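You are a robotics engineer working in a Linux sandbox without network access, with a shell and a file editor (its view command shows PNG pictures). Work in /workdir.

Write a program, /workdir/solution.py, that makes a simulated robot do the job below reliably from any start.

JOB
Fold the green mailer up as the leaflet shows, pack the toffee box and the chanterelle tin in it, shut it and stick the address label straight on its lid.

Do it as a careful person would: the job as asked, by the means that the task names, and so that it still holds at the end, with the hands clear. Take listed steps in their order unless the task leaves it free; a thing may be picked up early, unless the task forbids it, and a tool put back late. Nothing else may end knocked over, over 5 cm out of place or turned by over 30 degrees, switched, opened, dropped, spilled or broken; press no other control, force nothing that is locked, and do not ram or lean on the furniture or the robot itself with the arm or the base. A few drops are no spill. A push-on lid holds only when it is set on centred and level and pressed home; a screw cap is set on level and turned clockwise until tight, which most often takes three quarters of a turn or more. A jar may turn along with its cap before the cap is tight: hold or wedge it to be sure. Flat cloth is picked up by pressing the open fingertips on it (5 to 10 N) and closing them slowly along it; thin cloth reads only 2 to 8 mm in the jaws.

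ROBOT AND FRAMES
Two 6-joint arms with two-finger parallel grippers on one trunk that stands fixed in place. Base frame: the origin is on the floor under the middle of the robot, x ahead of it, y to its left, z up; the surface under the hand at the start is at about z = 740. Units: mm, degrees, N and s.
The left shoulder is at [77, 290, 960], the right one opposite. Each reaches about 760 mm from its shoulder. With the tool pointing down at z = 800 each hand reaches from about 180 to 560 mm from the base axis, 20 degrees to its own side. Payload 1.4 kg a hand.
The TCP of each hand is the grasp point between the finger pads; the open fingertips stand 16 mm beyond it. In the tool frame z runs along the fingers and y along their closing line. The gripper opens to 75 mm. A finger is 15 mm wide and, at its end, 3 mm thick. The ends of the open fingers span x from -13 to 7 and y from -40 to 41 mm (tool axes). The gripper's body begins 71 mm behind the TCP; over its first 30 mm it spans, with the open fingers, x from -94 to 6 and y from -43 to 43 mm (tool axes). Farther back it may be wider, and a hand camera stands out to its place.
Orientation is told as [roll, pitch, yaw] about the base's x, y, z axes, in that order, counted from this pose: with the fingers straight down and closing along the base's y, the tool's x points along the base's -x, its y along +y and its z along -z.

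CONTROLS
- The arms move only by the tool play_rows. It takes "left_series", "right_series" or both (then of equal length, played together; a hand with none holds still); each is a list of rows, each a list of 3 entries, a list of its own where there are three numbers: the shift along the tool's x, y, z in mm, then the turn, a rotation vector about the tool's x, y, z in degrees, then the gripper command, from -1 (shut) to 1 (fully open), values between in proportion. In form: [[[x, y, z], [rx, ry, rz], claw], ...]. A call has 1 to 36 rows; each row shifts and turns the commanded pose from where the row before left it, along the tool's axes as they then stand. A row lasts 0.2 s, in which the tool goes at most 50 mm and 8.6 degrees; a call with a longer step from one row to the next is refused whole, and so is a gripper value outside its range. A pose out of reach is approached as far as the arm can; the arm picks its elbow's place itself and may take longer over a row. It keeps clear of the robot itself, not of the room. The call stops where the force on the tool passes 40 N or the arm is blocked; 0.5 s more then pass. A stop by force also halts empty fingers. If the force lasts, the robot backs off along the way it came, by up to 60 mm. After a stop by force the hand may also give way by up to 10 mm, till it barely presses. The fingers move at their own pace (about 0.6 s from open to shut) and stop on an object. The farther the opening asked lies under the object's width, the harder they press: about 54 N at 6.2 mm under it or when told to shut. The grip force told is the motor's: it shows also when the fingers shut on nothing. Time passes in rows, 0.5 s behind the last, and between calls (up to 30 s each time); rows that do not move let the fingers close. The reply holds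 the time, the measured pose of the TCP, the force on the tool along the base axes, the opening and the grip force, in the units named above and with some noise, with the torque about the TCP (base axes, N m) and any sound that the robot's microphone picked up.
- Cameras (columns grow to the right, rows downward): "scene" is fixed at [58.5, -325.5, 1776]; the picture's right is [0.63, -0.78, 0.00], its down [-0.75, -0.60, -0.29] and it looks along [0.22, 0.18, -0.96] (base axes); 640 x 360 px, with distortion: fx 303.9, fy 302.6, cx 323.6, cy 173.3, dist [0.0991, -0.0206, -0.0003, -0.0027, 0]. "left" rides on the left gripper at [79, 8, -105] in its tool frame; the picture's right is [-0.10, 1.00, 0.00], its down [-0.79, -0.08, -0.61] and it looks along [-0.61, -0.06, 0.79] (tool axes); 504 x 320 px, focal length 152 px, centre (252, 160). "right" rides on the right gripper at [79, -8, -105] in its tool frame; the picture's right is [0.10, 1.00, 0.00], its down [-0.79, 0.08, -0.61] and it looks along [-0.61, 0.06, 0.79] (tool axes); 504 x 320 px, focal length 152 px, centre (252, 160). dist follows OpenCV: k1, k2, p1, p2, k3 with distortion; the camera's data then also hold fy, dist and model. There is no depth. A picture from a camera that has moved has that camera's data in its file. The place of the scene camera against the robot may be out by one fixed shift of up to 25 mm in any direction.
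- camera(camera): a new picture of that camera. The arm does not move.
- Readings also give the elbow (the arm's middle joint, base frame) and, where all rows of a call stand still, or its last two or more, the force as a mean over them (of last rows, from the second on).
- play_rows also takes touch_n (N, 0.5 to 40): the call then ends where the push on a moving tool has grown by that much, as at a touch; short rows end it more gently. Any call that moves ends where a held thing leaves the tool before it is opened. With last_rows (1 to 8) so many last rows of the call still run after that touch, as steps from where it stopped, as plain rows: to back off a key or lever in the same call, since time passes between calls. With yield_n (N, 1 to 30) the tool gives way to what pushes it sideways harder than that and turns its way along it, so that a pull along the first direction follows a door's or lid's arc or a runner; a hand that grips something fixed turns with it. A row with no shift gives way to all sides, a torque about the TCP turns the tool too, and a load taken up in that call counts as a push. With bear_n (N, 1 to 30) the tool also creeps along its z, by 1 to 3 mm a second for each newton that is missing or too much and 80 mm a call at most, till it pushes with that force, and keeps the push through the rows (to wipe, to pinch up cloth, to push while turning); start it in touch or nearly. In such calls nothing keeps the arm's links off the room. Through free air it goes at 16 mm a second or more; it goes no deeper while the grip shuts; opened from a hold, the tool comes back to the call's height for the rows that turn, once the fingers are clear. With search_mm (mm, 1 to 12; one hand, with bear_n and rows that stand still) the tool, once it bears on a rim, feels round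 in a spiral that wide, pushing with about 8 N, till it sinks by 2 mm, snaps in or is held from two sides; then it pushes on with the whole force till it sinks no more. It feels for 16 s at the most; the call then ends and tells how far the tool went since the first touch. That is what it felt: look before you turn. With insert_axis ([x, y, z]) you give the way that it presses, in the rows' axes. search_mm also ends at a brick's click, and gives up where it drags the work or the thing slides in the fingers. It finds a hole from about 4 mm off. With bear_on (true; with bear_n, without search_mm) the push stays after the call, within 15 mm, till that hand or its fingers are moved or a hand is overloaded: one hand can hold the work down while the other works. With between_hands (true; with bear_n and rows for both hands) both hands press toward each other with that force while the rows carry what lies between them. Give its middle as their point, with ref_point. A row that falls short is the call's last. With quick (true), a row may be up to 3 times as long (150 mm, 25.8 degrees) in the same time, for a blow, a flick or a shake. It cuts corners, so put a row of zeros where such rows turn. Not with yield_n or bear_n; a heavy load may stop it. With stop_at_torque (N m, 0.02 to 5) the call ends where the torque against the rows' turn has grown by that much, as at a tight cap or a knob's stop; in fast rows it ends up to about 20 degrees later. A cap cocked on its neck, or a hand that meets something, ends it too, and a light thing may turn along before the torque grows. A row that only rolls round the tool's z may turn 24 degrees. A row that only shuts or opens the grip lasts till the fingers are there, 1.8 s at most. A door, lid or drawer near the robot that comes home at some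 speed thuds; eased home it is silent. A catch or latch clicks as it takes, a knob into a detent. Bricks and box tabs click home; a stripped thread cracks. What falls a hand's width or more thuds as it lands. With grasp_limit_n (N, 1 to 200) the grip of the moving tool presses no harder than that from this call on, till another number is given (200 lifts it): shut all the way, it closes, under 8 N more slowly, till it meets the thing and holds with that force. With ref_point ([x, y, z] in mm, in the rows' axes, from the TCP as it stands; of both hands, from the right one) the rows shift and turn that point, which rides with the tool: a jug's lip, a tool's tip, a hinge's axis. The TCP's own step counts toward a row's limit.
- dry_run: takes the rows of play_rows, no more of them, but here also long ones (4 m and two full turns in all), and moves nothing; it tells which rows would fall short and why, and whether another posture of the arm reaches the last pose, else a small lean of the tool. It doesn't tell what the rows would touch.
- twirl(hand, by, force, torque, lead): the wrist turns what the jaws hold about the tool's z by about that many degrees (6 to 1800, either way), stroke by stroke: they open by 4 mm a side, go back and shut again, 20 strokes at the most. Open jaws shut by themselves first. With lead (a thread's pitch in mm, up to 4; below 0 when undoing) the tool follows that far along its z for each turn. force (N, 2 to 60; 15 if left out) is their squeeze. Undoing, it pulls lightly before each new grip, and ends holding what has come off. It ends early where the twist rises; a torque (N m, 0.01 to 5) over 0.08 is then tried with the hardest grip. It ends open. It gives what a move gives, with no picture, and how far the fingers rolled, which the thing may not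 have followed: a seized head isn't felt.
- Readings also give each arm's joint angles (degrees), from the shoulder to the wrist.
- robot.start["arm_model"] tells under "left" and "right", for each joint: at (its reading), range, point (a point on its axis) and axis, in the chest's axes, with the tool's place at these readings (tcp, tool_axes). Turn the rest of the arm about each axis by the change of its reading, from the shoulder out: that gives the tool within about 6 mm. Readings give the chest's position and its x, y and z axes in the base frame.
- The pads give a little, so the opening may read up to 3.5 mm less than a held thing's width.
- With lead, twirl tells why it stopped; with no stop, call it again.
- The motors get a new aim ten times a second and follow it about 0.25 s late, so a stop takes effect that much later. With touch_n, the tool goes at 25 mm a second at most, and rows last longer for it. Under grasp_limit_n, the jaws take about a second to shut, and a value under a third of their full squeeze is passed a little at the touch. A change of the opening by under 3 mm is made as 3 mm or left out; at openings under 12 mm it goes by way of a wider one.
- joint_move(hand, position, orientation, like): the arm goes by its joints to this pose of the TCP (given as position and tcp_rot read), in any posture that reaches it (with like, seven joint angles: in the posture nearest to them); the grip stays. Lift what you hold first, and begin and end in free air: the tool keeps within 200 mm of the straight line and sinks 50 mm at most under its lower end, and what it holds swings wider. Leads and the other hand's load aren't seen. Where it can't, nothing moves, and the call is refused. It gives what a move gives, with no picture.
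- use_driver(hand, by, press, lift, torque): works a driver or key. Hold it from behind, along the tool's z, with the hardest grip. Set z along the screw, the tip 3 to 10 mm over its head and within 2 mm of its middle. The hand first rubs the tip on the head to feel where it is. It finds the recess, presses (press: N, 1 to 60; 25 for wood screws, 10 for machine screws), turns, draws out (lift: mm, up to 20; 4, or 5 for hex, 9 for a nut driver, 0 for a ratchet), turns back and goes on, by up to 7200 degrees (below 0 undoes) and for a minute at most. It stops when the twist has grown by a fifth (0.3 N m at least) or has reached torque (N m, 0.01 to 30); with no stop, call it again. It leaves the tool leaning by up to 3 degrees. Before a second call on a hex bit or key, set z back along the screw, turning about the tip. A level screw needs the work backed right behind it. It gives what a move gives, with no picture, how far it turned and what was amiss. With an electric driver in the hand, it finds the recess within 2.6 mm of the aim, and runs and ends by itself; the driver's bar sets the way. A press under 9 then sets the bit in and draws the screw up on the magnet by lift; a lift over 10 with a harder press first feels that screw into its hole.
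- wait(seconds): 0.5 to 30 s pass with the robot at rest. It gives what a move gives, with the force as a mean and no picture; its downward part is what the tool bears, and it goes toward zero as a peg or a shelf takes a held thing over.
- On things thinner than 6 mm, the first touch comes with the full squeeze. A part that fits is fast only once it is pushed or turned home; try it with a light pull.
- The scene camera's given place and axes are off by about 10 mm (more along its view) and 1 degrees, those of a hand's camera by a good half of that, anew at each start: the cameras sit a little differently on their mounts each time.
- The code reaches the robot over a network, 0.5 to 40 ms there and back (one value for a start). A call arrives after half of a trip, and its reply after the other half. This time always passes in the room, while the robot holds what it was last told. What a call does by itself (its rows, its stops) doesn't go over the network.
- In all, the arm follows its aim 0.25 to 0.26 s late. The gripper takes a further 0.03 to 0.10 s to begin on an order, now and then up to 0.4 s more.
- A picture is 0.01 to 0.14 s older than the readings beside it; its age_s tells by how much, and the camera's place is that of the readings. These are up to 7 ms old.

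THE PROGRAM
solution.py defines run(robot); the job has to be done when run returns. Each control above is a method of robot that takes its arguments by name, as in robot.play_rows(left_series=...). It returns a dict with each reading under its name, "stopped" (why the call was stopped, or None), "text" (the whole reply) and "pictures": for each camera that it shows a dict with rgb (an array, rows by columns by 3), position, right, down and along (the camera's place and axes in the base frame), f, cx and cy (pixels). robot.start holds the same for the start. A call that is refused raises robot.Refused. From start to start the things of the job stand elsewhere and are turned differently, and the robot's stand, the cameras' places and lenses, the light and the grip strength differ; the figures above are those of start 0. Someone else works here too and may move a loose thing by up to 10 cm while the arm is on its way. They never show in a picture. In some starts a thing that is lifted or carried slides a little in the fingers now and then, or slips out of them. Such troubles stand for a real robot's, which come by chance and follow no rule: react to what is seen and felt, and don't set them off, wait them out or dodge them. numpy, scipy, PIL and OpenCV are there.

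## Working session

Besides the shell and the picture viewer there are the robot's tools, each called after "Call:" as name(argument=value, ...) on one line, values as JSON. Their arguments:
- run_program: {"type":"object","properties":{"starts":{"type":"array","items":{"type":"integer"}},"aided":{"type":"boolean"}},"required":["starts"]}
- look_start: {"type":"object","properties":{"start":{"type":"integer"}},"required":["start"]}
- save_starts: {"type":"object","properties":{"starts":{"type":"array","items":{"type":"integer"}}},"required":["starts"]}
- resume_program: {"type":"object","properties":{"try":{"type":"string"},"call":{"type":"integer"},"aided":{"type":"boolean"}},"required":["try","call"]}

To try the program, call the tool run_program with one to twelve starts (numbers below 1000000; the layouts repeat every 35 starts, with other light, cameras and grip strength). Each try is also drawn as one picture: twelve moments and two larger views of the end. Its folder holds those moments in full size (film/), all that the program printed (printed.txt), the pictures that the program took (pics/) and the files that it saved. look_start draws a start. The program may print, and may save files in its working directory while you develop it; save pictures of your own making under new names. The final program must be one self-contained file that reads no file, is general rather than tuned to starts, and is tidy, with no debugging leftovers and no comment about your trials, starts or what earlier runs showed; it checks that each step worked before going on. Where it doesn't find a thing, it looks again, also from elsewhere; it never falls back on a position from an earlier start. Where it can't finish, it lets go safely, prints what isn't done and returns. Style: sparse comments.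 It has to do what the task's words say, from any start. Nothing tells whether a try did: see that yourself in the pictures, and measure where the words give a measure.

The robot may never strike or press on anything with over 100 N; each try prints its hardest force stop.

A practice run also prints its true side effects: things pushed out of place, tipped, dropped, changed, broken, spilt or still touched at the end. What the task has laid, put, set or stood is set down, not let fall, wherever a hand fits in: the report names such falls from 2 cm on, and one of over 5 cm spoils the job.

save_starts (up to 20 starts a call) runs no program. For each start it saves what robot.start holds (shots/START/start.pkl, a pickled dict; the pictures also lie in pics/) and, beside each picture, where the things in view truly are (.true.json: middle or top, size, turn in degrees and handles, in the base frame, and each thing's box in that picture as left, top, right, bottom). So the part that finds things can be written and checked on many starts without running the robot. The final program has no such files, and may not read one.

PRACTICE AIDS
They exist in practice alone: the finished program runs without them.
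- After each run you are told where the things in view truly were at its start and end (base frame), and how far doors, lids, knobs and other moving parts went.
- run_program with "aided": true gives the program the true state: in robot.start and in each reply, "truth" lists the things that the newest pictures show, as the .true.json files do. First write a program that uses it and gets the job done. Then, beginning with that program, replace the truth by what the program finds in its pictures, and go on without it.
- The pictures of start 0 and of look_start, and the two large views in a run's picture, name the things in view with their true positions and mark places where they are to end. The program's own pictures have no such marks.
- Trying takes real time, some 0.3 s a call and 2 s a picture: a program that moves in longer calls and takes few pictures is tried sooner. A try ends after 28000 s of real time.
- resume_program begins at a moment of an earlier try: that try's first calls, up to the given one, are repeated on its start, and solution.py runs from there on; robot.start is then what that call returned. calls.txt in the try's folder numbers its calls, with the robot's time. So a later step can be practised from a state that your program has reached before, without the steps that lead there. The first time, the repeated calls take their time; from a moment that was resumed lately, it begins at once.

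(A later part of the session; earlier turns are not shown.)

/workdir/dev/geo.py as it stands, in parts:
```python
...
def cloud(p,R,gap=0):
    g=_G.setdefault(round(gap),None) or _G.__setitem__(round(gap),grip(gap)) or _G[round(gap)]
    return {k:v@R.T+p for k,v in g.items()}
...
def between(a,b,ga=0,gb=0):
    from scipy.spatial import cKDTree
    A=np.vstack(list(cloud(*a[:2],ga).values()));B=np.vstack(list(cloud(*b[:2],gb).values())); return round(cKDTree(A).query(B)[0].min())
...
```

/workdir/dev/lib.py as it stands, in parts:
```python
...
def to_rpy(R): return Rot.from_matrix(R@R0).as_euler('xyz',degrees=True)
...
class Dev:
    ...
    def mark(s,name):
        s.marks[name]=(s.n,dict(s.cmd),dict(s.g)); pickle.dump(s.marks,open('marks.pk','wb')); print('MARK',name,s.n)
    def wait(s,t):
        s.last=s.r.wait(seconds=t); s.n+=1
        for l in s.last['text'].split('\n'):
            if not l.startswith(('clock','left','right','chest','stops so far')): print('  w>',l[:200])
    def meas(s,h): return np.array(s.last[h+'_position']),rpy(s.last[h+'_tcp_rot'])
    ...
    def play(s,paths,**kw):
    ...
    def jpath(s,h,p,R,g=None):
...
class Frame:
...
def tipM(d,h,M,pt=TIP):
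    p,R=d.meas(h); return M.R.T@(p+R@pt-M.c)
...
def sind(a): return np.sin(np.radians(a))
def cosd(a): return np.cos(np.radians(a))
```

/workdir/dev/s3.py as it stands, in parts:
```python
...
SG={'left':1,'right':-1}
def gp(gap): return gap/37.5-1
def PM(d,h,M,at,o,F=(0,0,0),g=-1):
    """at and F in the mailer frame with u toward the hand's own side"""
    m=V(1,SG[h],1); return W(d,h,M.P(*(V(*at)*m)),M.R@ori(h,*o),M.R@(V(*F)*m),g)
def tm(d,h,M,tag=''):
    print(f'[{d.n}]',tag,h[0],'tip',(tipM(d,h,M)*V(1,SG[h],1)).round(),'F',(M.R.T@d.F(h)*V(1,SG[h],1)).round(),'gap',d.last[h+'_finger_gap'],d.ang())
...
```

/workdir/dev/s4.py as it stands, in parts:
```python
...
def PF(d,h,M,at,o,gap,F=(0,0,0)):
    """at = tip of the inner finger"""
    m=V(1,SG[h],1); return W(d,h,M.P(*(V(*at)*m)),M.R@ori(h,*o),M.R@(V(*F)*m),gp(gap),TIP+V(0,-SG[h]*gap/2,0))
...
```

```bash
cd /workdir
cat > dev/s5.py <<'E'
exec(open('/workdir/dev/s4.py').read())
def LF(M,l):
    L=Frame((0,0),0); L.c=M.P(56.5,0,62.5); L.R=M.R@rot([0,1,0],-l); return L
SIDE=(0,66,90)
def grab(d,h,M,l):
    L=LF(M,l)
    d.play({h:d.jpath(h,*PM(d,h,L,(0,160,85),SIDE,g=gp(60)))}); mv(d,h,PM(d,h,L,(0,68,42),SIDE,g=gp(60)),step=20); mv(d,h,PM(d,h,L,(0,68,42),SIDE)); tm(d,h,L,'grab')
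def swing(d,h,M,l0,l1,u=68):
    mv(d,h,*[PM(d,h,LF(M,l),(0,u,42),SIDE,(0,0,-2)) for l in np.linspace(l0,l1,8)[1:]],step=15,ang=5); tm(d,h,LF(M,l1),'swing')
def tuck(d,h,L):
    o=(5,12,90); B=lambda ph,r,gap,N=4,off=4:PF(d,h,L,(-r*sind(ph)+off*cosd(ph),30,110.5+r*cosd(ph)+off*sind(ph)),o,gap,(-N*cosd(ph),0,-N*sind(ph)))
    d.play({h:d.jpath(h,*PF(d,h,L,(25,40,185),o,60))})
    mv(d,h,B(-20,40,60,0),step=15)
    for ks in (((0,36,60),(20,36,60),(40,36,60),(60,36,60)),((80,36,60),(100,36,55),(120,36,48)),((140,36,38),),((160,36,24),),((175,36,8),)):
        mv(d,h,*[B(*k) for k in ks],step=10); tm(d,h,L,ks[-1][0])
    d.wait(6); mv(d,h,B(150,36,40,2),B(120,36,55,1),B(90,38,60,0),B(60,50,60,0),PF(d,h,L,(-20,60,170),o,60),step=12); tm(d,h,L,'off')
def wing(d,h,L):
    B=lambda ph,r,gap,N=4,off=4:PF(d,h,L,(-r*sind(ph)+off*cosd(ph),82.5+r*cosd(ph)+off*sind(ph),42),SIDE,gap,(-N*cosd(ph),-N*sind(ph),0))
    d.play({h:d.jpath(h,*PF(d,h,L,(25,165,75),SIDE,50))})
    mv(d,h,B(-30,36,50,0),step=15)
    for ks in (((0,32,50),(20,30,50),(40,28,50),(60,26,50)),((80,25,50),(100,25,48),(120,25,42)),((140,25,32),),((160,25,20),)):
        mv(d,h,*[B(*k) for k in ks],step=10); tm(d,h,L,ks[-1][0])
    mv(d,h,PM(d,h,L,(-1.5,58,42),SIDE)); d.wait(4); tm(d,h,L,'flat')
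def unwing(d,h,L):
    B=lambda ph,r,gap,N=0,off=4:PF(d,h,L,(-r*sind(ph)+off*cosd(ph),82.5+r*cosd(ph)+off*sind(ph),42),SIDE,gap,(-N*cosd(ph),-N*sind(ph),0))
    mv(d,h,B(150,25,30),B(120,25,45),B(90,25,50),PF(d,h,L,(-25,165,75),SIDE,50),step=12); tm(d,h,L,'off')
def flaps(d):
    M=MF(d); d.pic('scene'); l=T(d).get('l',-39)+T(d).get('bw',90)-90; h='right'; H='left'
    mv(d,h,PM(d,h,M,(-10,160,130),(25,20,0)))
    grab(d,h,M,l)
    mv(d,H,(*d.meas(H),gp(40))); mv(d,H,PM(d,H,M,(-10,89.5,85),(30,0,0),g=gp(40)),PM(d,H,M,(-60,130,200),(30,10,45),g=gp(40)),step=15)
    swing(d,h,M,l,15); L=LF(M,15); d.pic('scene','held'); d.mark('held')
    tuck(d,H,L); d.pic('scene','tuck'); d.mark('tucked')
    wing(d,H,L); d.pic('scene','wing')
    mv(d,h,PM(d,h,L,(0,68,42),SIDE,g=gp(40))); mv(d,h,PM(d,h,L,(0,165,80),SIDE,g=gp(40)),step=15)
    wing(d,h,L); unwing(d,h,L); swing(d,H,M,15,-25,58); unwing(d,H,LF(M,-25)); d.pic('scene','flaps'); d.mark('flaps')
E
cat > /tmp/k.py <<'E'
exec(open('/workdir/dev/s5.py').read())
M=Frame((440,-50),-90)
for l in(-41,-25,15):
    L=LF(M,l)
    for h in SG:
        for at in((0,68,42),(0,160,85),(45,165,75)):
            R=L.R@ori(h,*SIDE); p=L.P(*(V(*at)*V(1,SG[h],1)))-R@TIP; print(l,h,at,KIN[h].ik(p,R)[1:],round(np.vstack(list(cloud(p,R).values()))[:,2].min()-740))
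L=LF(M,15);h='left'
for at in((55,40,185),(0,30,75)):
    R=L.R@ori(h,5,12,90); p=L.P(*at)-R@TIP; R2=L.R@ori('right',*SIDE); print(KIN[h].ik(p,R)[1:],between((p,R),(L.P(0,-68,42)-R2@TIP,R2),60,3))
E
python3 /tmp/k.py
```

```text
-41 left (0, 68, 42) (-999, 4) 47
-41 left (0, 160, 85) (-999, 4) 80
-41 left (45, 165, 75) (-999, 4) 43
-41 right (0, 68, 42) (-999, 4) 47
-41 right (0, 160, 85) (-999, 4) 80
-41 right (45, 165, 75) (-999, 4) 43
-25 left (0, 68, 42) (np.float64(20.022485558244526), 5) 52
-25 left (0, 160, 85) (-999, 4) 91
-25 left (45, 165, 75) (-999, 4) 63
-25 right (0, 68, 42) (np.float64(-0.9609674486310903), 4) 52
-25 right (0, 160, 85) (-999, 4) 91
-25 right (45, 165, 75) (-999, 4) 63
15 left (0, 68, 42) (np.float64(31.742328913975133), 5) 56
15 left (0, 160, 85) (np.float64(24.264047620579277), 5) 98
15 left (45, 165, 75) (np.float64(23.68055645978086), 5) 100
15 right (0, 68, 42) (np.float64(23.67969683039516), 5) 56
15 right (0, 160, 85) (np.float64(6.531240259400677), 6) 98
15 right (45, 165, 75) (np.float64(7.182271530656881), 6) 100
(-999, 4) 124
(np.float64(41.69218212232097), 4) 50
```

```bash
cd /workdir; cat > /tmp/k.py <<'E'
exec(open('/workdir/dev/s5.py').read())
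for mx,my in((400,-50),(400,40),(400,130),(370,40)):
  M=Frame((mx,my),-90); print('M',mx,my)
  for l in(-35,-25,-15,15,25):
    L=LF(M,l); out=[]
    for h in SG:
        for at,o in(((0,68,42),SIDE),((0,150,78),SIDE),((45,150,70),SIDE),((50,40,175),(5,12,90)),((0,30,75),(5,12,90))):
            if l<0 and o!=SIDE: continue
            R=L.R@ori(h,*o); p=L.P(*(V(*at)*V(1,SG[h],1)))-R@TIP; out.append('%d/%d'%KIN[h].ik(p,R)[1:])
        out.append('|')
    print(' ',l,*out)
E
python3 /tmp/k.py
```

```text
M 400 -50
  -35 17/5 -999/4 -999/4 | -6/4 -999/4 -999/4 |
  -25 20/5 10/4 -999/4 | 14/4 -23/4 -999/4 |
  -15 23/5 21/5 21/5 | 21/5 -2/4 -13/4 |
  15 33/5 25/5 24/5 19/4 46/4 | 23/5 8/6 10/6 29/4 54/4 |
  25 36/5 27/5 26/5 38/4 61/4 | 24/5 6/6 9/6 45/4 59/3 |
M 400 40
  -35 -2/4 -999/4 -999/4 | 17/5 -999/4 -999/4 |
  -25 17/4 -19/4 -999/4 | 20/5 7/4 -999/4 |
  -15 21/5 0/4 -9/4 | 22/5 21/5 19/4 |
  15 24/5 12/6 14/6 28/4 53/4 | 32/5 24/5 24/5 20/4 47/4 |
  25 26/5 11/6 13/6 45/4 61/3 | 35/5 26/5 25/5 39/4 62/4 |
M 400 130
  -35 -999/4 -999/4 -999/4 | 19/5 13/4 -999/4 |
  -25 -10/4 -999/4 -999/4 | 23/5 20/5 19/5 |
  -15 5/4 -25/4 -999/4 | 27/5 23/5 22/5 |
  15 9/6 -20/6 -15/6 31/4 52/6 | 41/5 33/5 31/5 -999/3 32/4 |
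  25 8/6 -27/6 -22/6 47/4 47/3 | 45/5 37/5 35/5 25/4 50/4 |
M 370 40
  -35 8/4 -29/4 -999/4 | 17/5 -3/4 -999/4 |
  -25 20/5 -9/4 -18/4 | 20/5 15/4 9/4 |
  -15 21/5 5/4 0/4 | 23/5 21/5 21/5 |
  15 24/5 10/6 13/6 30/4 55/4 | 33/5 24/5 24/5 24/4 49/4 |
  25 26/5 9/6 11/6 45/4 55/3 | 36/5 26/5 25/5 40/4 63/4 |
```

```bash
cd /workdir; python3 - <<'E'
s=open('dev/s5.py').read()
s=s.replace("d.play({h:d.jpath(h,*PM(d,h,L,(0,160,85),SIDE,g=gp(60)))}); mv(d,h,PM(d,h,L,(0,68,42),SIDE,g=gp(60)),step=20)","d.play({h:d.jpath(h,*PM(d,h,L,(10,150,60),(15,60,90),g=gp(70)))}); mv(d,h,PM(d,h,L,(10,110,50),(8,64,90),g=gp(70)),PM(d,h,L,(8,68,42),SIDE,g=gp(70)),PM(d,h,L,(0,68,42),SIDE,g=gp(30)),step=20)")
s=s.replace("""l=T(d).get('l',-39)+T(d).get('bw',90)-90; h='right'; H='left'
    mv(d,h,PM(d,h,M,(-10,160,130),(25,20,0)))
""","""l=-25; h='right'; H='left'
    mv(d,h,PM(d,h,M,(-10,190,130),(25,20,0))); N=Frame((390,-20),-90); mv(d,H,PM(d,H,N,(0,89.5,30),(30,0,0)),step=15); M=MF(d)
""")
s=s.replace("swing(d,H,M,15,-25,58); unwing(d,H,LF(M,-25))","swing(d,H,M,15,-15,58); unwing(d,H,LF(M,-15))").replace("PF(d,h,L,(-25,165,75),SIDE,50)","PF(d,h,L,(-25,150,70),(10,60,90),50)")
open('dev/s5.py','w').write(s)
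E
cat > solution.py <<'E'
exec(open('/workdir/dev/s5.py').read())
def run(robot):
    d=Dev(robot,(49,'doneright')); flaps(d)
E
```

```text
(no output)
```

Call:
resume_program(try="049_start10", call=131, aided=true)

```text
start 10: the program ran to its end; ended at 351 s after 43 calls; force stops 0; side effects: none; picture: runs/050_start10/film.png
truly, at the start (base frame, mm): green mailer middle [448.0, 16.0, 741.0], turned -179.0 degrees; toffee box middle [595.0, 214.0, 749.0], turned -37.0 degrees; green mailer inside top [448.0, 12.0, 743.0], turned -179.0 degrees; chanterelle tin middle [458.0, 313.0, 749.0], turned -46.0 degrees; address label middle [569.0, -438.0, 815.0], turned -77.0 degrees; green mailer right back ear middle [334.0, -70.0, 741.0], turned to 0.0 degrees (shut 90.0, open 0.0); green mailer right lid wing middle [345.0, -158.0, 741.0], turned to 0.0 degrees (shut 90.0, open 0.0); green mailer right outer wall middle [324.0, 15.0, 741.0], turned to -0.0 degrees (shut 90.0, open 0.0); green mailer right wall top middle [290.0, 15.0, 741.0], turned to -0.0 degrees (shut 90.0, open 0.0); green mailer right inner wall middle [256.0, 14.0, 741.0], turned to -0.0 degrees (shut 90.0, open 0.0); green mailer back wall middle [448.0, -71.0, 741.0], turned to -0.0 degrees (shut 90.0, open 0.0); green mailer lid middle [449.0, -156.0, 741.0], turned to -0.0 degrees (shut 90.0, open 0.0); green mailer right front ear middle [332.0, 101.0, 741.0], turned to -0.0 degrees (shut 90.0, open 0.0); green mailer tuck flap middle [450.0, -238.0, 741.0], turned to -0.0 degrees (shut 90.0, open 0.0); green mailer front wall middle [447.0, 103.0, 741.0], turned to 0.0 degrees (shut 90.0, open 0.0); green mailer left lid wing middle [554.0, -156.0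, 741.0], turned to 0.0 degrees (shut 90.0, open 0.0)
truly, at the end (base frame, mm): green mailer middle [341.0, 0.0, 741.0], turned -90.0 degrees; toffee box middle [595.0, 214.0, 749.0], turned -37.0 degrees; green mailer inside top [345.0, 0.0, 743.0], turned -90.0 degrees; chanterelle tin middle [458.0, 313.0, 749.0], turned -46.0 degrees; address label middle [569.0, -438.0, 815.0], turned -77.0 degrees; green mailer left lid wing middle [390.0, 104.0, 858.0], turned to 11.1 degrees (shut 90.0, open 0.0); green mailer right lid wing middle [394.0, -105.0, 858.0], turned to 1.5 degrees (shut 90.0, open 0.0); green mailer right back ear middle [422.0, -99.0, 770.0], turned to -68.2 degrees (shut 90.0, open 0.0); green mailer right wall top middle [342.0, -91.0, 803.0], turned to 80.2 degrees (shut 90.0, open 0.0); green mailer lid middle [394.0, 0.0, 857.0], turned to 4.6 degrees (shut 90.0, open 0.0); green mailer left wall top middle [341.0, 90.0, 803.0], turned to 87.5 degrees (shut 90.0, open 0.0); green mailer right outer wall middle [342.0, -94.0, 772.0], turned to 89.6 degrees (shut 90.0, open 0.0); green mailer tuck flap middle [382.0, 0.0, 937.0], turned to 14.5 degrees (shut 90.0, open 0.0); green mailer right inner wall middle [342.0, -87.0, 774.0], turned to 99.1 degrees (shut 90.0, open 0.0); green mailer left outer wall middle [341.0, 93.0, 772.0], turned to 89.5 degrees (shut 90.0, open 0.0); green mailer left inner wall middle [341.0, 86.0, 773.0], turned to 91.8 degrees (shut 90.0, open 0.0)
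truly, parts that move: green mailer right back ear turns from 90 (shut) to 0 (open) degrees: 0 at the start, -71 to 0 on the way, -68.2 at the end; green mailer right lid wing turns from 90 (shut) to 0 (open) degrees: 0 at the start, -1.1 to 4.7 on the way, 1.5 at the end; green mailer right outer wall turns from 90 (shut) to 0 (open) degrees: -0 at the start, -0 to 90.1 on the way, 89.6 at the end; green mailer right wall top turns from 90 (shut) to 0 (open) degrees: -0 at the start, -0 to 98.4 on the way, 80.2 at the end; green mailer right inner wall turns from 90 (shut) to 0 (open) degrees: -0 at the start, -0 to 100.6 on the way, 99.1 at the end; green mailer back wall turns from 90 (shut) to 0 (open) degrees: -0 at the start, -0 to 89.5 on the way, 89.5 at the end; green mailer lid turns from 90 (shut) to 0 (open) degrees: -0 at the start, -38.8 to 17.8 on the way, 4.6 at the end; green mailer right front ear turns from 90 (shut) to 0 (open) degrees: -0 at the start, -0.5 to 138.2 on the way, 89.5 at the end
7, 745] -87 t2 bw=89 lwt=88 l=18 rbe=-68 rfe=90 riw=99 rlw=1 row=90 rwt=80 tf=32
[147] 160 l tip [24. 23. 94.] F [2. 0. 5.] gap 23.6 M[395, -27, 745] -87 t2 bw=89 lwt=88 l=17 rbe=-68 rfe=90 riw=99 rlw=1 row=90 rwt=80 tf=31
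[148] 175 l tip [24. 23. 90.] F [-1.  2.  2.] gap 7.6 M[395, -27, 745] -87 t2 bw=89 lwt=88 l=17 rbe=-68 rfe=90 riw=99 rlw=1 row=90 rwt=80 tf=24
[150] off l tip [ 12.  59. 178.] F [-4.  3. -1.] gap 59.7 M[390, -24, 745] -87 t2 bw=89 fw=89 l=13 rbe=-68 rfe=90 riw=99 rlw=2 row=90 rwt=80 tf=15
MARK tucked 151
[154] 60 l tip [11. 95. 50.] F [ 4.  4. -2.] gap 49.5 M[388, -30, 745] -86 t2 bw=89 lbe=90 llw=22 lwt=88 l=15 rbe=-68 rfe=90 riw=99 rlw=4 row=90 rwt=80
[155] 120 l tip [23. 71. 55.] F [0. 6. 3.] gap 42.1 M[389, -32, 745] -85 t2 bw=89 lbe=90 llw=19 lwt=88 l=15 rbe=-68 rfe=90 riw=99 rlw=5 row=90 rwt=80
[156] 140 l tip [24. 63. 56.] F [2. 5. 2.] gap 31.9 M[390, -31, 745] -86 t2 bw=89 lbe=90 llw=16 lwt=88 l=15 rbe=-68 rfe=90 riw=99 rlw=4 row=90 rwt=80
[157] 160 l tip [25. 59. 54.] F [-1.  4.  2.] gap 19.8 M[391, -30, 744] -87 t2 bw=89 lbe=90 llw=14 lwt=88 l=15 rbe=-68 rfe=90 riw=99 rlw=3 row=90 rwt=80
[159] flat l tip [12. 54. 52.] F [2. 0. 2.] gap 0.0 M[392, -29, 744] -87 t2 lbe=90 llw=25 lwt=88 l=15 rbe=-68 rfe=90 riw=99 rlw=3 row=90 rwt=80 tf=15
[165] 60 r tip [-3. 96. 46.] F [ 3.  2. -2.] gap 50.2 M[350, -2, 741] -87 t0 bw=89 lbe=90 llw=11 lwt=88 l=7 rbe=-68 riw=99 rlw=2 row=90 rwt=80 tf=15
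[166] 120 r tip [ 4. 72. 47.] F [ 2.  1. -2.] gap 41.5 M[346, 1, 741] -87 t0 bw=89 lbe=90 llw=11 lwt=88 l=6 rbe=-68 riw=99 rlw=2 row=90 rwt=80 tf=15
[167] 140 r tip [ 7. 65. 47.] F [ 2.  1. -3.] gap 32.5 M[345, 1, 741] -87 t0 bw=89 lbe=90 llw=11 lwt=88 l=6 rbe=-68 riw=99 rlw=2 row=90 rwt=80 tf=15
[168] 160 r tip [10. 61. 47.] F [-0.  1. -1.] gap 20.5 M[345, 0, 741] -87 t0 bw=89 lbe=90 llw=11 lwt=88 l=6 rbe=-68 riw=99 rlw=2 row=90 rwt=80 tf=15
[170] flat r tip [-1. 59. 44.] F [-1. -0.  0.] gap 0.0 M[345, 0, 741] -87 t0 bw=89 lbe=90 llw=11 lwt=88 l=6 rbe=-68 riw=99 rlw=2 row=90 rwt=80 tf=15
[171] off r tip [ -1. 152.  70.] F [-2. -1. -1.] gap 49.6 M[341, 0, 741] -90 t0 bw=90 lbe=90 liw=92 llw=11 low=90 lwt=88 l=6 rbe=-68 rlw=2 rwt=80 tf=14
[172] swing l tip [ 3. 58. 47.] F [-7.  0. -1.] gap 0.0 M[341, 0, 741] -90 t0 bw=90 lbe=90 liw=92 llw=11 low=90 lwt=88 l=5 rbe=-68 rlw=2 rwt=80 tf=14
[173] off l tip [ -1. 148.  81.] F [ 5.  0. -0.] gap 49.7 M[341, 0, 741] -90 t0 lbe=90 llw=11 low=90 lwt=88 l=5 rbe=-68 riw=99 rlw=2 row=90 rwt=80 tf=14
MARK flaps 174
```

```bash
cd /workdir; cat > /tmp/e.py <<'E'
exec(open('/workdir/dev/lib.py').read())
for run,sl in (('049',slice(3,7)),('050',slice(0,12))):
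    L=pickle.load(open(f'/workdir/runs/{run}_start10/log.pk','rb'))
    for i,l in list(enumerate(L))[sl]:
        print(i,l['stopped'],[ (np.array(l[h+'_position'])-l['cmd'][h][0]).round(0) for h in('left','right')])
E
python3 /tmp/e.py; head -12 runs/050_start10/printed.txt | cut -c1-150; head -12 runs/049_start10/printed.txt | cut -c1-170
```

```text
3 None [array([-1., -1., -0.]), array([-0., -2.,  0.])]
4 None [array([-0.,  0.,  1.]), array([-0., -2.,  0.])]
5 None [array([0., 1., 1.]), array([-0., -2.,  0.])]
6 None [array([ 7., -6.,  6.]), array([ 0., -2.,  0.])]
0 None [array([ 8., -6.,  8.]), array([ 0., -2.,  1.])]
1 None [array([ 6., -3.,  6.]), array([ 1., -3.,  1.])]
2 None [array([ 6., -3.,  6.]), array([-2., -1.,  1.])]
3 None [array([ 5., -3.,  6.]), array([-1., -1., -1.])]
4 None [array([ 6., -2.,  6.]), array([-2., -1.,  2.])]
5 None [array([ 5., -3.,  5.]), array([-1., -0.,  1.])]
6 None [array([ 2., -1.,  2.]), array([-1., -0.,  1.])]
7 None [array([ 2., -1.,  2.]), array([-1.,  0.,  1.])]
8 None [array([-3.,  1.,  8.]), array([-1., -0.,  1.])]
9 None [array([ 1.,  0., 10.]), array([-1.,  0.,  1.])]
10 None [array([14., -2., 17.]), array([-1., -1., -0.])]
11 None [array([18., -4., 22.]), array([-1., -1., -1.])]
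[137] grab r tip [-3. 69. 43.] F [-2. -0. -1.] gap 2.2 M[403, -23, 749] -87 t2 lbe=90 lfe=90 liw=92 low=90 lwt=88 l=-25 rbe=-67 riw=99 row=90 rwt=80
[140] swing r tip [-2. 70. 39.] F [ 3.  0. -1.] gap 2.2 M[398, -25, 746] -89 t2 bw=89 fw=89 l=14 rbe=-68 rfe=90 riw=99 row=90 rwt=80 tf=10
MARK held 141
[144] 60 l tip [ 11.  30. 143.] F [ 5. -1.  5.] gap 59.4 M[395, -28, 746] -87 t2 bw=89 fw=89 l=17 rbe=-68 rfe=90 riw=99 rlw=1 row=90 rwt=80 tf=31
[145] 120 l tip [ 22.  24. 114.] F [3. 2. 9.] gap 47.3 M[395, -28, 745] -87 t2 bw=89 fw=89 l=18 rbe=-68 rfe=90 riw=99 rlw=2 row=90 rwt=80 tf=30
[146] 140 l tip [ 23.  23. 104.] F [-0.  2.  7.] gap 38.0 M[395, -27, 745] -87 t2 bw=89 lwt=88 l=18 rbe=-68 rfe=90 riw=99 rlw=1 row=90 rwt=80 tf=32
[147] 160 l tip [24. 23. 94.] F [2. 0. 5.] gap 23.6 M[395, -27, 745] -87 t2 bw=89 lwt=88 l=17 rbe=-68 rfe=90 riw=99 rlw=1 row=90 rwt=80 tf=31
[148] 175 l tip [24. 23. 90.] F [-1.  2.  2.] gap 7.6 M[395, -27, 745] -87 t2 bw=89 lwt=88 l=17 rbe=-68 rfe=90 riw=99 rlw=1 row=90 rwt=80 tf=24
[150] off l tip [ 12.  59. 178.] F [-4.  3. -1.] gap 59.7 M[390, -24, 745] -87 t2 bw=89 fw=89 l=13 rbe=-68 rfe=90 riw=99 rlw=2 row=90 rwt=80 tf=15
MARK tucked 151
[154] 60 l tip [11. 95. 50.] F [ 4.  4. -2.] gap 49.5 M[388, -30, 745] -86 t2 bw=89 lbe=90 llw=22 lwt=88 l=15 rbe=-68 rfe=90 riw=99 rlw=4 row=90 rwt=8
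[155] 120 l tip [23. 71. 55.] F [0. 6. 3.] gap 42.1 M[389, -32, 745] -85 t2 bw=89 lbe=90 llw=19 lwt=88 l=15 rbe=-68 rfe=90 riw=99 rlw=5 row=90 rwt=80
[92]  r tip [-61.  90. 103.] F [ 0. -1. -2.] gap 36.1 M[440, -54, 741] -90 t0 bw=88 fw=90 lbe=90 lfe=90 liw=92 low=90 lwt=88 row=1 rwt=1
[96]  l tip [ 0. 90. 31.] F [-3.  2.  1.] gap 8.7 M[441, -56, 744] -89 t1 bw=88 fw=90 lbe=90 lfe=90 liw=92 low=90 lwt=88 rwt=1
[97]  l tip [-2. 88. 30.] F [2. 0. 5.] gap 8.7 M[442, -57, 742] -88 t0 bw=88 fw=90 lbe=90 lfe=90 liw=92 low=90 lwt=89 rwt=1
[99] start r tip [ 75. 124.  15.] F [ 7.  2. -2.] gap 0.0 M[442, -56, 742] -88 t0 fw=90 lbe=90 lfe=90 liw=92 low=90 lwt=89 rbe=-41 rwt=1
[100]  r tip [33. 66. 16.] F [-3.  2.  2.] gap 0.0 M[444, -57, 742] -87 t1 bw=88 fw=90 lbe=90 lfe=90 liw=92 low=90 lwt=89 rbe=-41 rwt=1
[102] off r tip [ -2. 150.  50.] F [ 4.  0. -3.] gap 0.0 M[444, -57, 741] -87 t0 fw=90 lbe=90 lfe=90 liw=92 low=90 lwt=89 rbe=-41 rwt=1
[104] start r tip [-79. 121.  14.] F [-1. -0.  2.] gap 0.0 M[444, -57, 741] -87 t0 bw=88 fw=90 lbe=90 lfe=90 liw=92 low=90 lwt=89 rwt=1
[105]  r tip [-32.  66.  12.] F [ 3.  2. -1.] gap 0.0 M[443, -56, 742] -88 t0 bw=88 fw=90 lbe=90 lfe=90 liw=92 low=90 lwt=89 rbe=-41 rfe=138 rwt=1
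[107] off r tip [ -0. 150.  50.] F [-0. -1. -2.] gap 0.0 M[443, -56, 741] -88 t0 fw=90 lbe=90 lfe=90 liw=92 low=90 lwt=89 rbe=-41 rfe=81 rwt=1
MARK sideright 108
[110] roll l tip [-1. 92. 31.] F [ 4. -5. -2.] gap 8.7 M[441, -56, 748] -88 t4 bw=88 fw=90 lbe=90 lfe=90 liw=92 low=90 lwt=89 rwt=1
[111] under r tip [  0. 211.   4.] F [ 2.  3. -1.] gap 0.0 M[442, -53, 747] -88 t3 bw=88 fw=90 lbe=90 lfe=90 liw=92 low=90 lwt=89 row=1 rwt=1
```

```bash
cd /workdir; cat >> dev/s5.py <<'E'
def arc(d,h,L,spec,phis,N,top=14,o=SIDE):
    """spec(phi) -> tip, tangent, gap in the frame L with u toward the hand"""
    m=V(1,SG[h],1); i=0; tries=0
    while i<len(phis):
        at,t,gap=spec(phis[i]); mv(d,h,PF(d,h,L,at,o,gap,N*t),step=10)
        gm=d.last[h+'_finger_gap']; tip=tipM(d,h,L,TIP+V(0,-SG[h]*gm/2,0))*m; lag=(at-tip)@t
        tr=T(d); print(f'[{d.n}]',phis[i],'N %.1f lag %.1f'%(N,lag),(tip-at).round(),'gap',gm,{k:round(tr[k]) for k in('l','tf','llw','rlw') if k in tr},d.ang()[:24])
        N=float(np.clip(N+.5*lag,1,top)); tries+=1
        if lag<5 or tries>2: i+=1; tries=0
    return N
GAP=lambda ph,r:float(np.clip(r*sind(ph)+22 if ph>90 else 99,0,60)) if ph<165 else r*sind(ph)+8
def tuck(d,h,L):
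    o=(5,12,90); r=40
    S=lambda ph,r=r,off=4:(V(-r*sind(ph)+off*cosd(ph),30,110.5+r*cosd(ph)+off*sind(ph)),V(-cosd(ph),0,-sind(ph)),GAP(ph,r))
    B=lambda ph,r=r,N=0:PF(d,h,L,S(ph,r)[0],o,60,N*S(ph)[1])
    d.play({h:d.jpath(h,*PF(d,h,L,(25,40,185),o,60))})
    mv(d,h,B(-20),step=15)
    arc(d,h,L,S,[10,30,50,70,90,110,130,150,170],7,o=o)
    d.wait(6); mv(d,h,B(150,r,2),B(120,r,1),B(90),B(60,50),PF(d,h,L,(-20,60,170),o,60),step=12); tm(d,h,L,'off')
def wing(d,h,L):
    def S(ph,off=4):
        r=np.interp(ph,[70,130],[38,28]); return V(-r*sind(ph)+off*cosd(ph),82.5+r*cosd(ph)+off*sind(ph),45),V(-cosd(ph),-sind(ph),0),GAP(ph,r)
    d.play({h:d.jpath(h,*PF(d,h,L,(25,165,75),SIDE,60))})
    mv(d,h,PF(d,h,L,S(-30)[0],SIDE,60),step=15)
    arc(d,h,L,S,[10,30,50,70,90,110,130,150,165],7)
    mv(d,h,PM(d,h,L,(-1.5,56,45),SIDE)); d.wait(4); tm(d,h,L,'flat')
def flaps2(d):
    M=Frame((398,-25),-90); L=LF(M,15); h='right'; H='left'
    mv(d,h,PM(d,h,L,(0,68,42),SIDE,(0,0,-8)))
    tuck(d,H,L); d.pic('scene','tuck'); d.mark('tucked')
    wing(d,H,L); d.pic('scene','wing'); mv(d,H,PM(d,H,L,(-1.5,56,45),SIDE,(0,0,-8)))
    mv(d,h,PM(d,h,L,(0,68,42),SIDE,g=gp(40))); mv(d,h,PM(d,h,L,(0,165,80),SIDE,g=gp(40)),step=15)
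    wing(d,h,L); unwing(d,h,L); swing(d,H,M,15,-15,58); unwing(d,H,LF(M,-15)); d.pic('scene','flaps'); d.mark('flaps')
E
cat > solution.py <<'E'
exec(open('/workdir/dev/s5.py').read())
def run(robot):
    d=Dev(robot,(50,'held')); flaps2(d)
E
```

```text
(no output)
```

Call:
resume_program(try="050_start10", call=141, aided=true)

```text
start 10: the program ran to its end; ended at 362 s after 50 calls; force stops 0; side effects: none; picture: runs/051_start10/film.png
truly, at the start (base frame, mm): green mailer middle [448.0, 16.0, 741.0], turned -179.0 degrees; toffee box middle [595.0, 214.0, 749.0], turned -37.0 degrees; green mailer inside top [448.0, 12.0, 743.0], turned -179.0 degrees; chanterelle tin middle [458.0, 313.0, 749.0], turned -46.0 degrees; address label middle [569.0, -438.0, 815.0], turned -77.0 degrees; green mailer right back ear middle [334.0, -70.0, 741.0], turned to 0.0 degrees (shut 90.0, open 0.0); green mailer right lid wing middle [345.0, -158.0, 741.0], turned to 0.0 degrees (shut 90.0, open 0.0); green mailer right outer wall middle [324.0, 15.0, 741.0], turned to -0.0 degrees (shut 90.0, open 0.0); green mailer right wall top middle [290.0, 15.0, 741.0], turned to -0.0 degrees (shut 90.0, open 0.0); green mailer right inner wall middle [256.0, 14.0, 741.0], turned to -0.0 degrees (shut 90.0, open 0.0); green mailer back wall middle [448.0, -71.0, 741.0], turned to -0.0 degrees (shut 90.0, open 0.0); green mailer lid middle [449.0, -156.0, 741.0], turned to -0.0 degrees (shut 90.0, open 0.0); green mailer right front ear middle [332.0, 101.0, 741.0], turned to -0.0 degrees (shut 90.0, open 0.0); green mailer tuck flap middle [450.0, -238.0, 741.0], turned to -0.0 degrees (shut 90.0, open 0.0); green mailer front wall middle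 [447.0, 103.0, 741.0], turned to 0.0 degrees (shut 90.0, open 0.0); green mailer left lid wing middle [554.0, -156.0, 741.0], turned to 0.0 degrees (shut 90.0, open 0.0)
truly, at the end (base frame, mm): green mailer middle [412.0, -35.0, 741.0], turned -91.0 degrees; toffee box middle [595.0, 214.0, 749.0], turned -37.0 degrees; green mailer inside top [416.0, -35.0, 743.0], turned -91.0 degrees; chanterelle tin middle [458.0, 313.0, 749.0], turned -46.0 degrees; address label middle [569.0, -438.0, 815.0], turned -77.0 degrees; green mailer right lid wing middle [468.0, -141.0, 858.0], turned to 8.6 degrees (shut 90.0, open 0.0); green mailer right wall top middle [411.0, -126.0, 803.0], turned to 80.6 degrees (shut 90.0, open 0.0); green mailer left lid wing middle [453.0, 41.0, 860.0], turned to 103.6 degrees (shut 90.0, open 0.0); green mailer right outer wall middle [411.0, -129.0, 772.0], turned to 89.6 degrees (shut 90.0, open 0.0); green mailer right inner wall middle [411.0, -122.0, 774.0], turned to 98.7 degrees (shut 90.0, open 0.0); green mailer left wall top middle [414.0, 55.0, 803.0], turned to 87.5 degrees (shut 90.0, open 0.0); green mailer right back ear middle [491.0, -136.0, 771.0], turned to -68.8 degrees (shut 90.0, open 0.0); green mailer left outer wall middle [414.0, 58.0, 772.0], turned to 89.5 degrees (shut 90.0, open 0.0); green mailer tuck flap middle [451.0, -36.0, 911.0], turned to 95.2 degrees (shut 90.0, open 0.0); green mailer left inner wall middle [414.0, 51.0, 773.0], turned to 91.8 degrees (shut 90.0, open 0.0); green mailer lid middle [473.0, -36.0, 857.0], turned to -4.2 degrees (shut 90.0, open 0.0)
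truly, parts that move: green mailer right back ear turns from 90 (shut) to 0 (open) degrees: 0 at the start, -68.8 to 0 on the way, -68.8 at the end; green mailer right lid wing turns from 90 (shut) to 0 (open) degrees: 0 at the start, -3.7 to 13.5 on the way, 8.6 at the end; green mailer right outer wall turns from 90 (shut) to 0 (open) degrees: -0 at the start, -0 to 89.6 on the way, 89.6 at the end; green mailer right wall top turns from 90 (shut) to 0 (open) degrees: -0 at the start, -0 to 80.6 on the way, 80.6 at the end; green mailer right inner wall turns from 90 (shut) to 0 (open) degrees: -0 at the start, -0 to 99.1 on the way, 98.7 at the end; green mailer back wall turns from 90 (shut) to 0 (open) degrees: -0 at the start, -0 to 89.8 on the way, 89.7 at the end; green mailer lid turns from 90 (shut) to 0 (open) degrees: -0 at the start, -38.8 to 22.6 on the way, -4.2 at the end; green mailer right front ear turns from 90 (shut) to 0 (open) degrees: -0 at the start, -0 to 89.5 on the way, 89.5 at the end
 -27, 744] -90 t2 
[163] 70 N 3.4 lag -1.0 [ 6. -3.  5.] gap 59.5 {'l': 16, 'llw': 68, 'rlw': -1} M[394, -27, 744] -90 t2 
[164] 90 N 3.0 lag -4.5 [ 7. -4.  5.] gap 59.6 {'l': 15, 'llw': 94, 'rlw': -1} M[394, -27, 744] -90 t2 
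[165] 110 N 1.0 lag -4.2 [ 6. -2.  3.] gap 51.7 {'l': 15, 'llw': 110, 'rlw': -1} M[395, -28, 744] -91 t1 
[166] 130 N 1.0 lag -4.7 [ 5. -2.  3.] gap 43.7 {'l': 15, 'tf': 96, 'llw': 128, 'rlw': -1} M[396, -28, 744] -91 t1 
[167] 150 N 1.0 lag -6.1 [ 6. -1.  3.] gap 35.8 {'l': 15, 'tf': 96, 'llw': 147, 'rlw': -2} M[397, -28, 744] -92 t1 
[168] 165 N 1.0 lag -7.9 [ 8. -1.  3.] gap 14.8 {'l': 15, 'tf': 96, 'llw': 157, 'rlw': -3} M[400, -28, 744] -93 t1 
[170] flat l tip [ 5. 55. 49.] F [-0.  5.  2.] gap 5.1 M[402, -32, 745] -91 t2 liw=92 llw=172 low=90 lwt=88 l=17 rbe=-68 riw=99 row=90 rwt=80 tf=95
[177] 10 N 7.0 lag -21.1 [-21.   0.   2.] gap 60.3 {'l': 17, 'tf': 95, 'llw': 172, 'rlw': 10} M[413, -33, 743] -86 t1 
[178] 30 N 1.0 lag -2.5 [-4.  1.  0.] gap 60.3 {'l': 17, 'tf': 95, 'llw': 172, 'rlw': 10} M[413, -33, 743] -85 t1 
[179] 50 N 1.0 lag -1.4 [-3.  1.  0.] gap 60.3 {'l': 17, 'tf': 95, 'llw': 172, 'rlw': 10} M[413, -33, 743] -85 t1 
[180] 70 N 1.0 lag -0.3 [-0. -0.  1.] gap 60.3 {'l': 17, 'tf': 95, 'llw': 172, 'rlw': 10} M[414, -33, 743] -85 t1 
[181] 90 N 1.0 lag -0.2 [-1. -0.  1.] gap 60.3 {'l': 17, 'tf': 95, 'llw': 172, 'rlw': 10} M[414, -33, 743] -85 t1 
[182] 110 N 1.0 lag -0.4 [1. 0. 1.] gap 51.3 {'l': 17, 'tf': 95, 'llw': 172, 'rlw': 10} M[413, -33, 743] -85 t1 
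[183] 130 N 1.0 lag -1.5 [3. 0. 1.] gap 43.3 {'l': 17, 'tf': 95, 'llw': 172, 'rlw': 10} M[413, -33, 743] -86 t1 
[184] 150 N 1.0 lag -2.0 [ 4.  3. -0.] gap 36.3 {'l': 17, 'tf': 95, 'llw': 172, 'rlw': 12} M[414, -33, 743] -85 t1 
[185] 165 N 1.0 lag -11.8 [14.  7. -2.] gap 15.5 {'l': 18, 'tf': 95, 'llw': 172, 'rlw': 14} M[412, -31, 742] -86 t0 
[187] flat r tip [11. 64. 43.] F [2. 7. 4.] gap 2.6 M[411, -28, 742] -88 t0 liw=92 llw=172 low=90 lwt=88 l=19 rbe=-69 riw=99 rlw=8 row=90 rwt=81 tf=95
[188] off r tip [ -1. 153.  73.] F [-1. -0. -1.] gap 50.2 M[416, -31, 742] -85 t0 bw=90 lfe=90 liw=92 llw=172 low=90 lwt=88 l=18 rlw=9 row=90 rwt=81 tf=95
[189] swing l tip [ 5. 55. 52.] F [-5. -1.  1.] gap 4.6 M[404, -34, 745] -86 t4 bw=90 liw=92 llw=172 low=90 lwt=88 l=-9 riw=99 rlw=9 row=90 rwt=81 tf=95
[190] off l tip [  0. 150.  81.] F [-3. -2. -2.] gap 49.8 M[412, -35, 741] -91 t0 liw=92 llw=104 low=90 lwt=88 rbe=-69 rfe=90 riw=99 rlw=9 row=90 rwt=81 tf=95
MARK flaps 191
```

```bash
cd /workdir; head -19 runs/051_start10/printed.txt | cut -c1-130; python3 dev/view.py 51 2 2 'wing_scene@150,60,450,300' 'flaps_scene@150,60,450,300'
```

```text
[145] 10 N 7.0 lag -13.0 [-14.   3.   3.] gap 59.5 {'l': 17, 'tf': 23, 'llw': 0, 'rlw': 0} M[393, -26, 745] -90 t2 
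[146] 30 N 1.0 lag 6.3 [4. 1. 6.] gap 59.6 {'l': 16, 'tf': 19, 'llw': 0, 'rlw': 0} M[393, -26, 745] -90 t2 
[147] 30 N 4.2 lag 3.7 [2. 1. 5.] gap 59.5 {'l': 16, 'tf': 22, 'llw': 0, 'rlw': 0} M[393, -26, 745] -90 t2 
[148] 50 N 6.0 lag 4.0 [1. 0. 5.] gap 59.5 {'l': 17, 'tf': 41, 'llw': 0, 'rlw': 0} M[393, -26, 745] -90 t2 
[149] 70 N 8.0 lag 2.2 [-1.  0.  3.] gap 59.6 {'l': 17, 'tf': 65, 'llw': 0, 'rlw': 0} M[393, -26, 745] -90 t2 
[150] 90 N 9.1 lag 1.3 [2. 1. 1.] gap 59.7 {'l': 17, 'tf': 87, 'llw': 0, 'rlw': 0} M[393, -26, 745] -90 t2 
[151] 110 N 9.7 lag -0.8 [9. 1. 2.] gap 60.0 {'l': 21, 'tf': 103, 'llw': 0, 'rlw': -2} M[392, -25, 750] -92 t6 
[152] 130 N 9.3 lag -5.2 [14. -1.  5.] gap 53.1 {'l': 23, 'tf': 119, 'llw': 0, 'rlw': -3} M[395, -27, 751] -93 t7 
[153] 150 N 6.8 lag -8.6 [14. -2.  7.] gap 42.4 {'l': 22, 'tf': 136, 'llw': 0, 'rlw': -4} M[398, -27, 751] -94 t7 
[154] 170 N 2.5 lag -13.9 [16. -3. 13.] gap 13.5 {'l': 17, 'tf': 162, 'llw': 0, 'rlw': -3} M[407, -28, 744] -94 t2 
[156] off l tip [ 11.  60. 180.] F [-0. -0. -1.] gap 59.6 M[407, -28, 744] -94 t2 bw=89 fw=89 l=17 rbe=-68 rfe=90 riw=99 rlw=-3 ro
MARK tucked 157
[160] 10 N 7.0 lag -8.5 [-7. -7.  9.] gap 59.4 {'l': 16, 'tf': 96, 'llw': 20, 'rlw': -1} M[394, -27, 744] -90 t2 
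[161] 30 N 2.8 lag 3.6 [ 7. -5.  8.] gap 59.4 {'l': 16, 'tf': 96, 'llw': 20, 'rlw': -1} M[394, -27, 744] -90 t2 
[162] 50 N 4.6 lag -2.2 [ 4. -6.  7.] gap 59.4 {'l': 16, 'llw': 50, 'rlw': -1} M[394, -27, 744] -90 t2 
[163] 70 N 3.4 lag -1.0 [ 6. -3.  5.] gap 59.5 {'l': 16, 'llw': 68, 'rlw': -1} M[394, -27, 744] -90 t2 
[164] 90 N 3.0 lag -4.5 [ 7. -4.  5.] gap 59.6 {'l': 15, 'llw': 94, 'rlw': -1} M[394, -27, 744] -90 t2 
[165] 110 N 1.0 lag -4.2 [ 6. -2.  3.] gap 51.7 {'l': 15, 'llw': 110, 'rlw': -1} M[395, -28, 744] -91 t1 
[166] 130 N 1.0 lag -4.7 [ 5. -2.  3.] gap 43.7 {'l': 15, 'tf': 96, 'llw': 128, 'rlw': -1} M[396, -28, 744] -91 t1 
/workdir/runs/051_start10 2 (480, 1200, 3)
```

View /tmp/a.png

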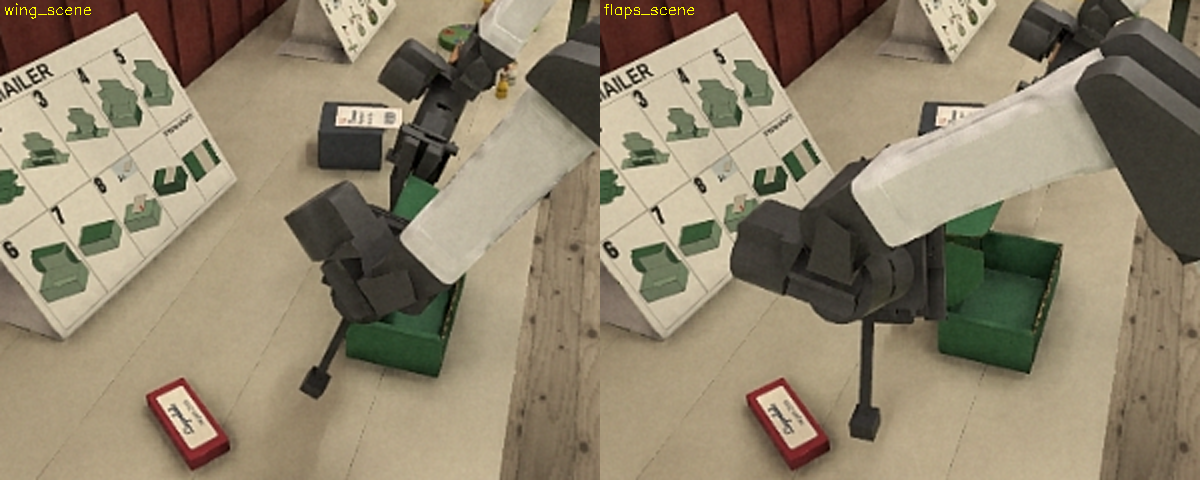

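```bash
cd /workdir
cat > dev/s6.py <<'E'
exec(open('/workdir/dev/s5.py').read())
def thing(d,n): return [t for t in d.last['truth'] if t['name']==n][0]
def pack(d,M,name,z):
    h='left'; d.pic('scene'); t=thing(d,name); c=V(*t['centre']); best=None
    for tilt in(0,10,20,30,40):
        for yaw in(t['yaw'],t['yaw']+180,t['yaw']-180):
            R=rpy([0,-tilt,yaw]); m=min(d.kin[h].ik(c+V(0,0,dz)-R@TIP,R)[1] for dz in(0,70))
            if m>8 and best is None: best=tilt,R
    tilt,R=best; print(name,tilt,to_rpy(R)); at=V(c[0],c[1],745)
    d.jgo(h,*W(d,h,at+V(0,0,70),R,g=1)); mv(d,h,W(d,h,at,R,g=1),step=20); d.play({h:[W(d,h,at,R)]},grasp_limit_n=20); print('gap',d.last['left_finger_gap'])
    mv(d,h,W(d,h,at+V(0,0,100),R)); o=(0,tilt,90)
    d.play({h:d.jpath(h,*PM(d,h,M,(0,0,105),o))}); print('F',d.F(h)); mv(d,h,PM(d,h,M,(0,0,z+15),o),step=20); mv(d,h,PM(d,h,M,(0,0,z+5),o,(0,0,-2)),step=5)
    g=gp(t['size'][1]+10); mv(d,h,(*d.cmd[h][:2],g)); mv(d,h,PM(d,h,M,(0,0,105),o,g=g),step=20); d.play({h:[(*d.cmd[h],g)]},grasp_limit_n=200); d.pic('scene'); print(thing(d,name),d.ang())
def fold(d,h,L,S,phis,N,o):
    mv(d,h,*[PF(d,h,L,S(p)[0],o,S(p)[2],np.interp(p,[-10,15,100,130],[0,N,N,N*.7])*S(p)[1]) for p in phis],step=10); tm(d,h,L,'fold')
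def tuck(d,h,L):
    o=(5,12,90); r=40
    S=lambda ph,r=r,off=4:(V(-r*sind(ph)+off*cosd(ph),20,110.5+r*cosd(ph)+off*sind(ph)),V(-cosd(ph),0,-sind(ph)),GAP(ph,r))
    d.play({h:d.jpath(h,*PF(d,h,L,(30,30,180),o,60))})
    fold(d,h,L,S,range(-30,136,15),7.5,o)
    mv(d,h,PM(d,h,L,(-8,20,80),o,g=gp(28)),PM(d,h,L,(-1.5,20,76),o),step=6); d.wait(6); tm(d,h,L,'flat')
    B=lambda ph,r=r,N=0:PF(d,h,L,S(ph,r)[0],o,60,N*S(ph)[1])
    mv(d,h,PM(d,h,L,(-1.5,20,78),o,g=gp(60))); mv(d,h,B(120,r,1),B(90),B(60,50),PF(d,h,L,(-20,60,170),o,60),step=12); tm(d,h,L,'off')
def wing(d,h,L):
    def S(ph,off=4):
        r=np.interp(ph,[70,130],[38,28]); return V(-r*sind(ph)+off*cosd(ph),82.5+r*cosd(ph)+off*sind(ph),43),V(-cosd(ph),-sind(ph),0),GAP(ph,r)
    d.play({h:d.jpath(h,*PF(d,h,L,(40,160,70),SIDE,50))}); mv(d,h,PF(d,h,L,(38,118,43),SIDE,50),step=15)
    fold(d,h,L,S,range(-15,136,15),5,SIDE)
    mv(d,h,PM(d,h,L,(-6,60,43),SIDE,g=gp(24)),PM(d,h,L,(-1.5,57,43),SIDE),step=6); d.wait(3); tm(d,h,L,'flat')
def flaps(d):
    M=MF(d); l=-25; h='right'; H='left'
    mv(d,H,PM(d,H,M,(-60,150,200),(20,10,45),g=gp(40)))
    grab(d,h,M,l); M=MF(d); swing(d,h,M,l,15); M=MF(d); L=LF(M,15); mv(d,h,PM(d,h,L,(0,68,42),SIDE,(0,0,-8))); d.mark('held')
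    tuck(d,H,L); wing(d,H,L); mv(d,H,PM(d,H,L,(-1.5,57,43),SIDE,(0,0,-8)))
    mv(d,h,PM(d,h,L,(0,68,42),SIDE,g=gp(40))); mv(d,h,PM(d,h,L,(0,165,80),SIDE,g=gp(40)),step=15); tm(d,H,L)
    wing(d,h,L); unwing(d,h,L); unwing(d,H,L); d.pic('scene','flaps'); d.mark('flaps')
def shut(d):
    M=MF(d); H='left'; h='right'
    d.play({H:d.jpath(H,*PM(d,H,M,(-85,40,70),(15,45,90))),h:d.jpath(h,*PM(d,h,M,(90,130,170),(15,55,45)))}); mv(d,H,PM(d,H,M,(-63,10,35),(15,45,90)),step=15)
    A=lambda l,N:(lambda L:W(d,h,L.P(4,-10,90),M.R@ori(h,10,np.interp(l,[0,80],[55,35]),np.interp(l,[0,80],[45,0])),L.R@V(-N,0,0)))(LF(M,l))
    mv(d,h,A(-15,0),step=20)
    for l in(10,30,45,55,62,70,78,85,90): mv(d,h,A(l,3),step=10); tm(d,h,M,l)
    mv(d,h,A(90,10),step=5); d.wait(3); tm(d,h,M); mv(d,h,up(d,h,100),step=10); mv(d,H,PM(d,H,M,(-85,140,120),(15,45,90))); d.wait(10); d.pic('scene','shut'); tm(d,h,M); d.mark('shut')
E
cat > solution.py <<'E'
exec(open('/workdir/dev/s6.py').read())
def run(robot):
    d=Dev(robot,(49,'doneright')); M=MF(d); d.pic('scene'); h='right'; H='left'
    mv(d,h,PM(d,h,M,(-10,220,130),(25,20,0))); N=Frame((390,-20),-90); mv(d,H,PM(d,H,N,(0,89.5,30),(30,0,0)),step=15)
    mv(d,H,(*d.meas(H),gp(40))); M=MF(d); mv(d,H,PM(d,H,M,(-10,89.5,95),(30,0,0),g=gp(40)),step=15)
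    pack(d,M,'toffee box',3); pack(d,M,'chanterelle tin',21); d.mark('packed'); flaps(d); shut(d)
E
```

```text
(no output)
```

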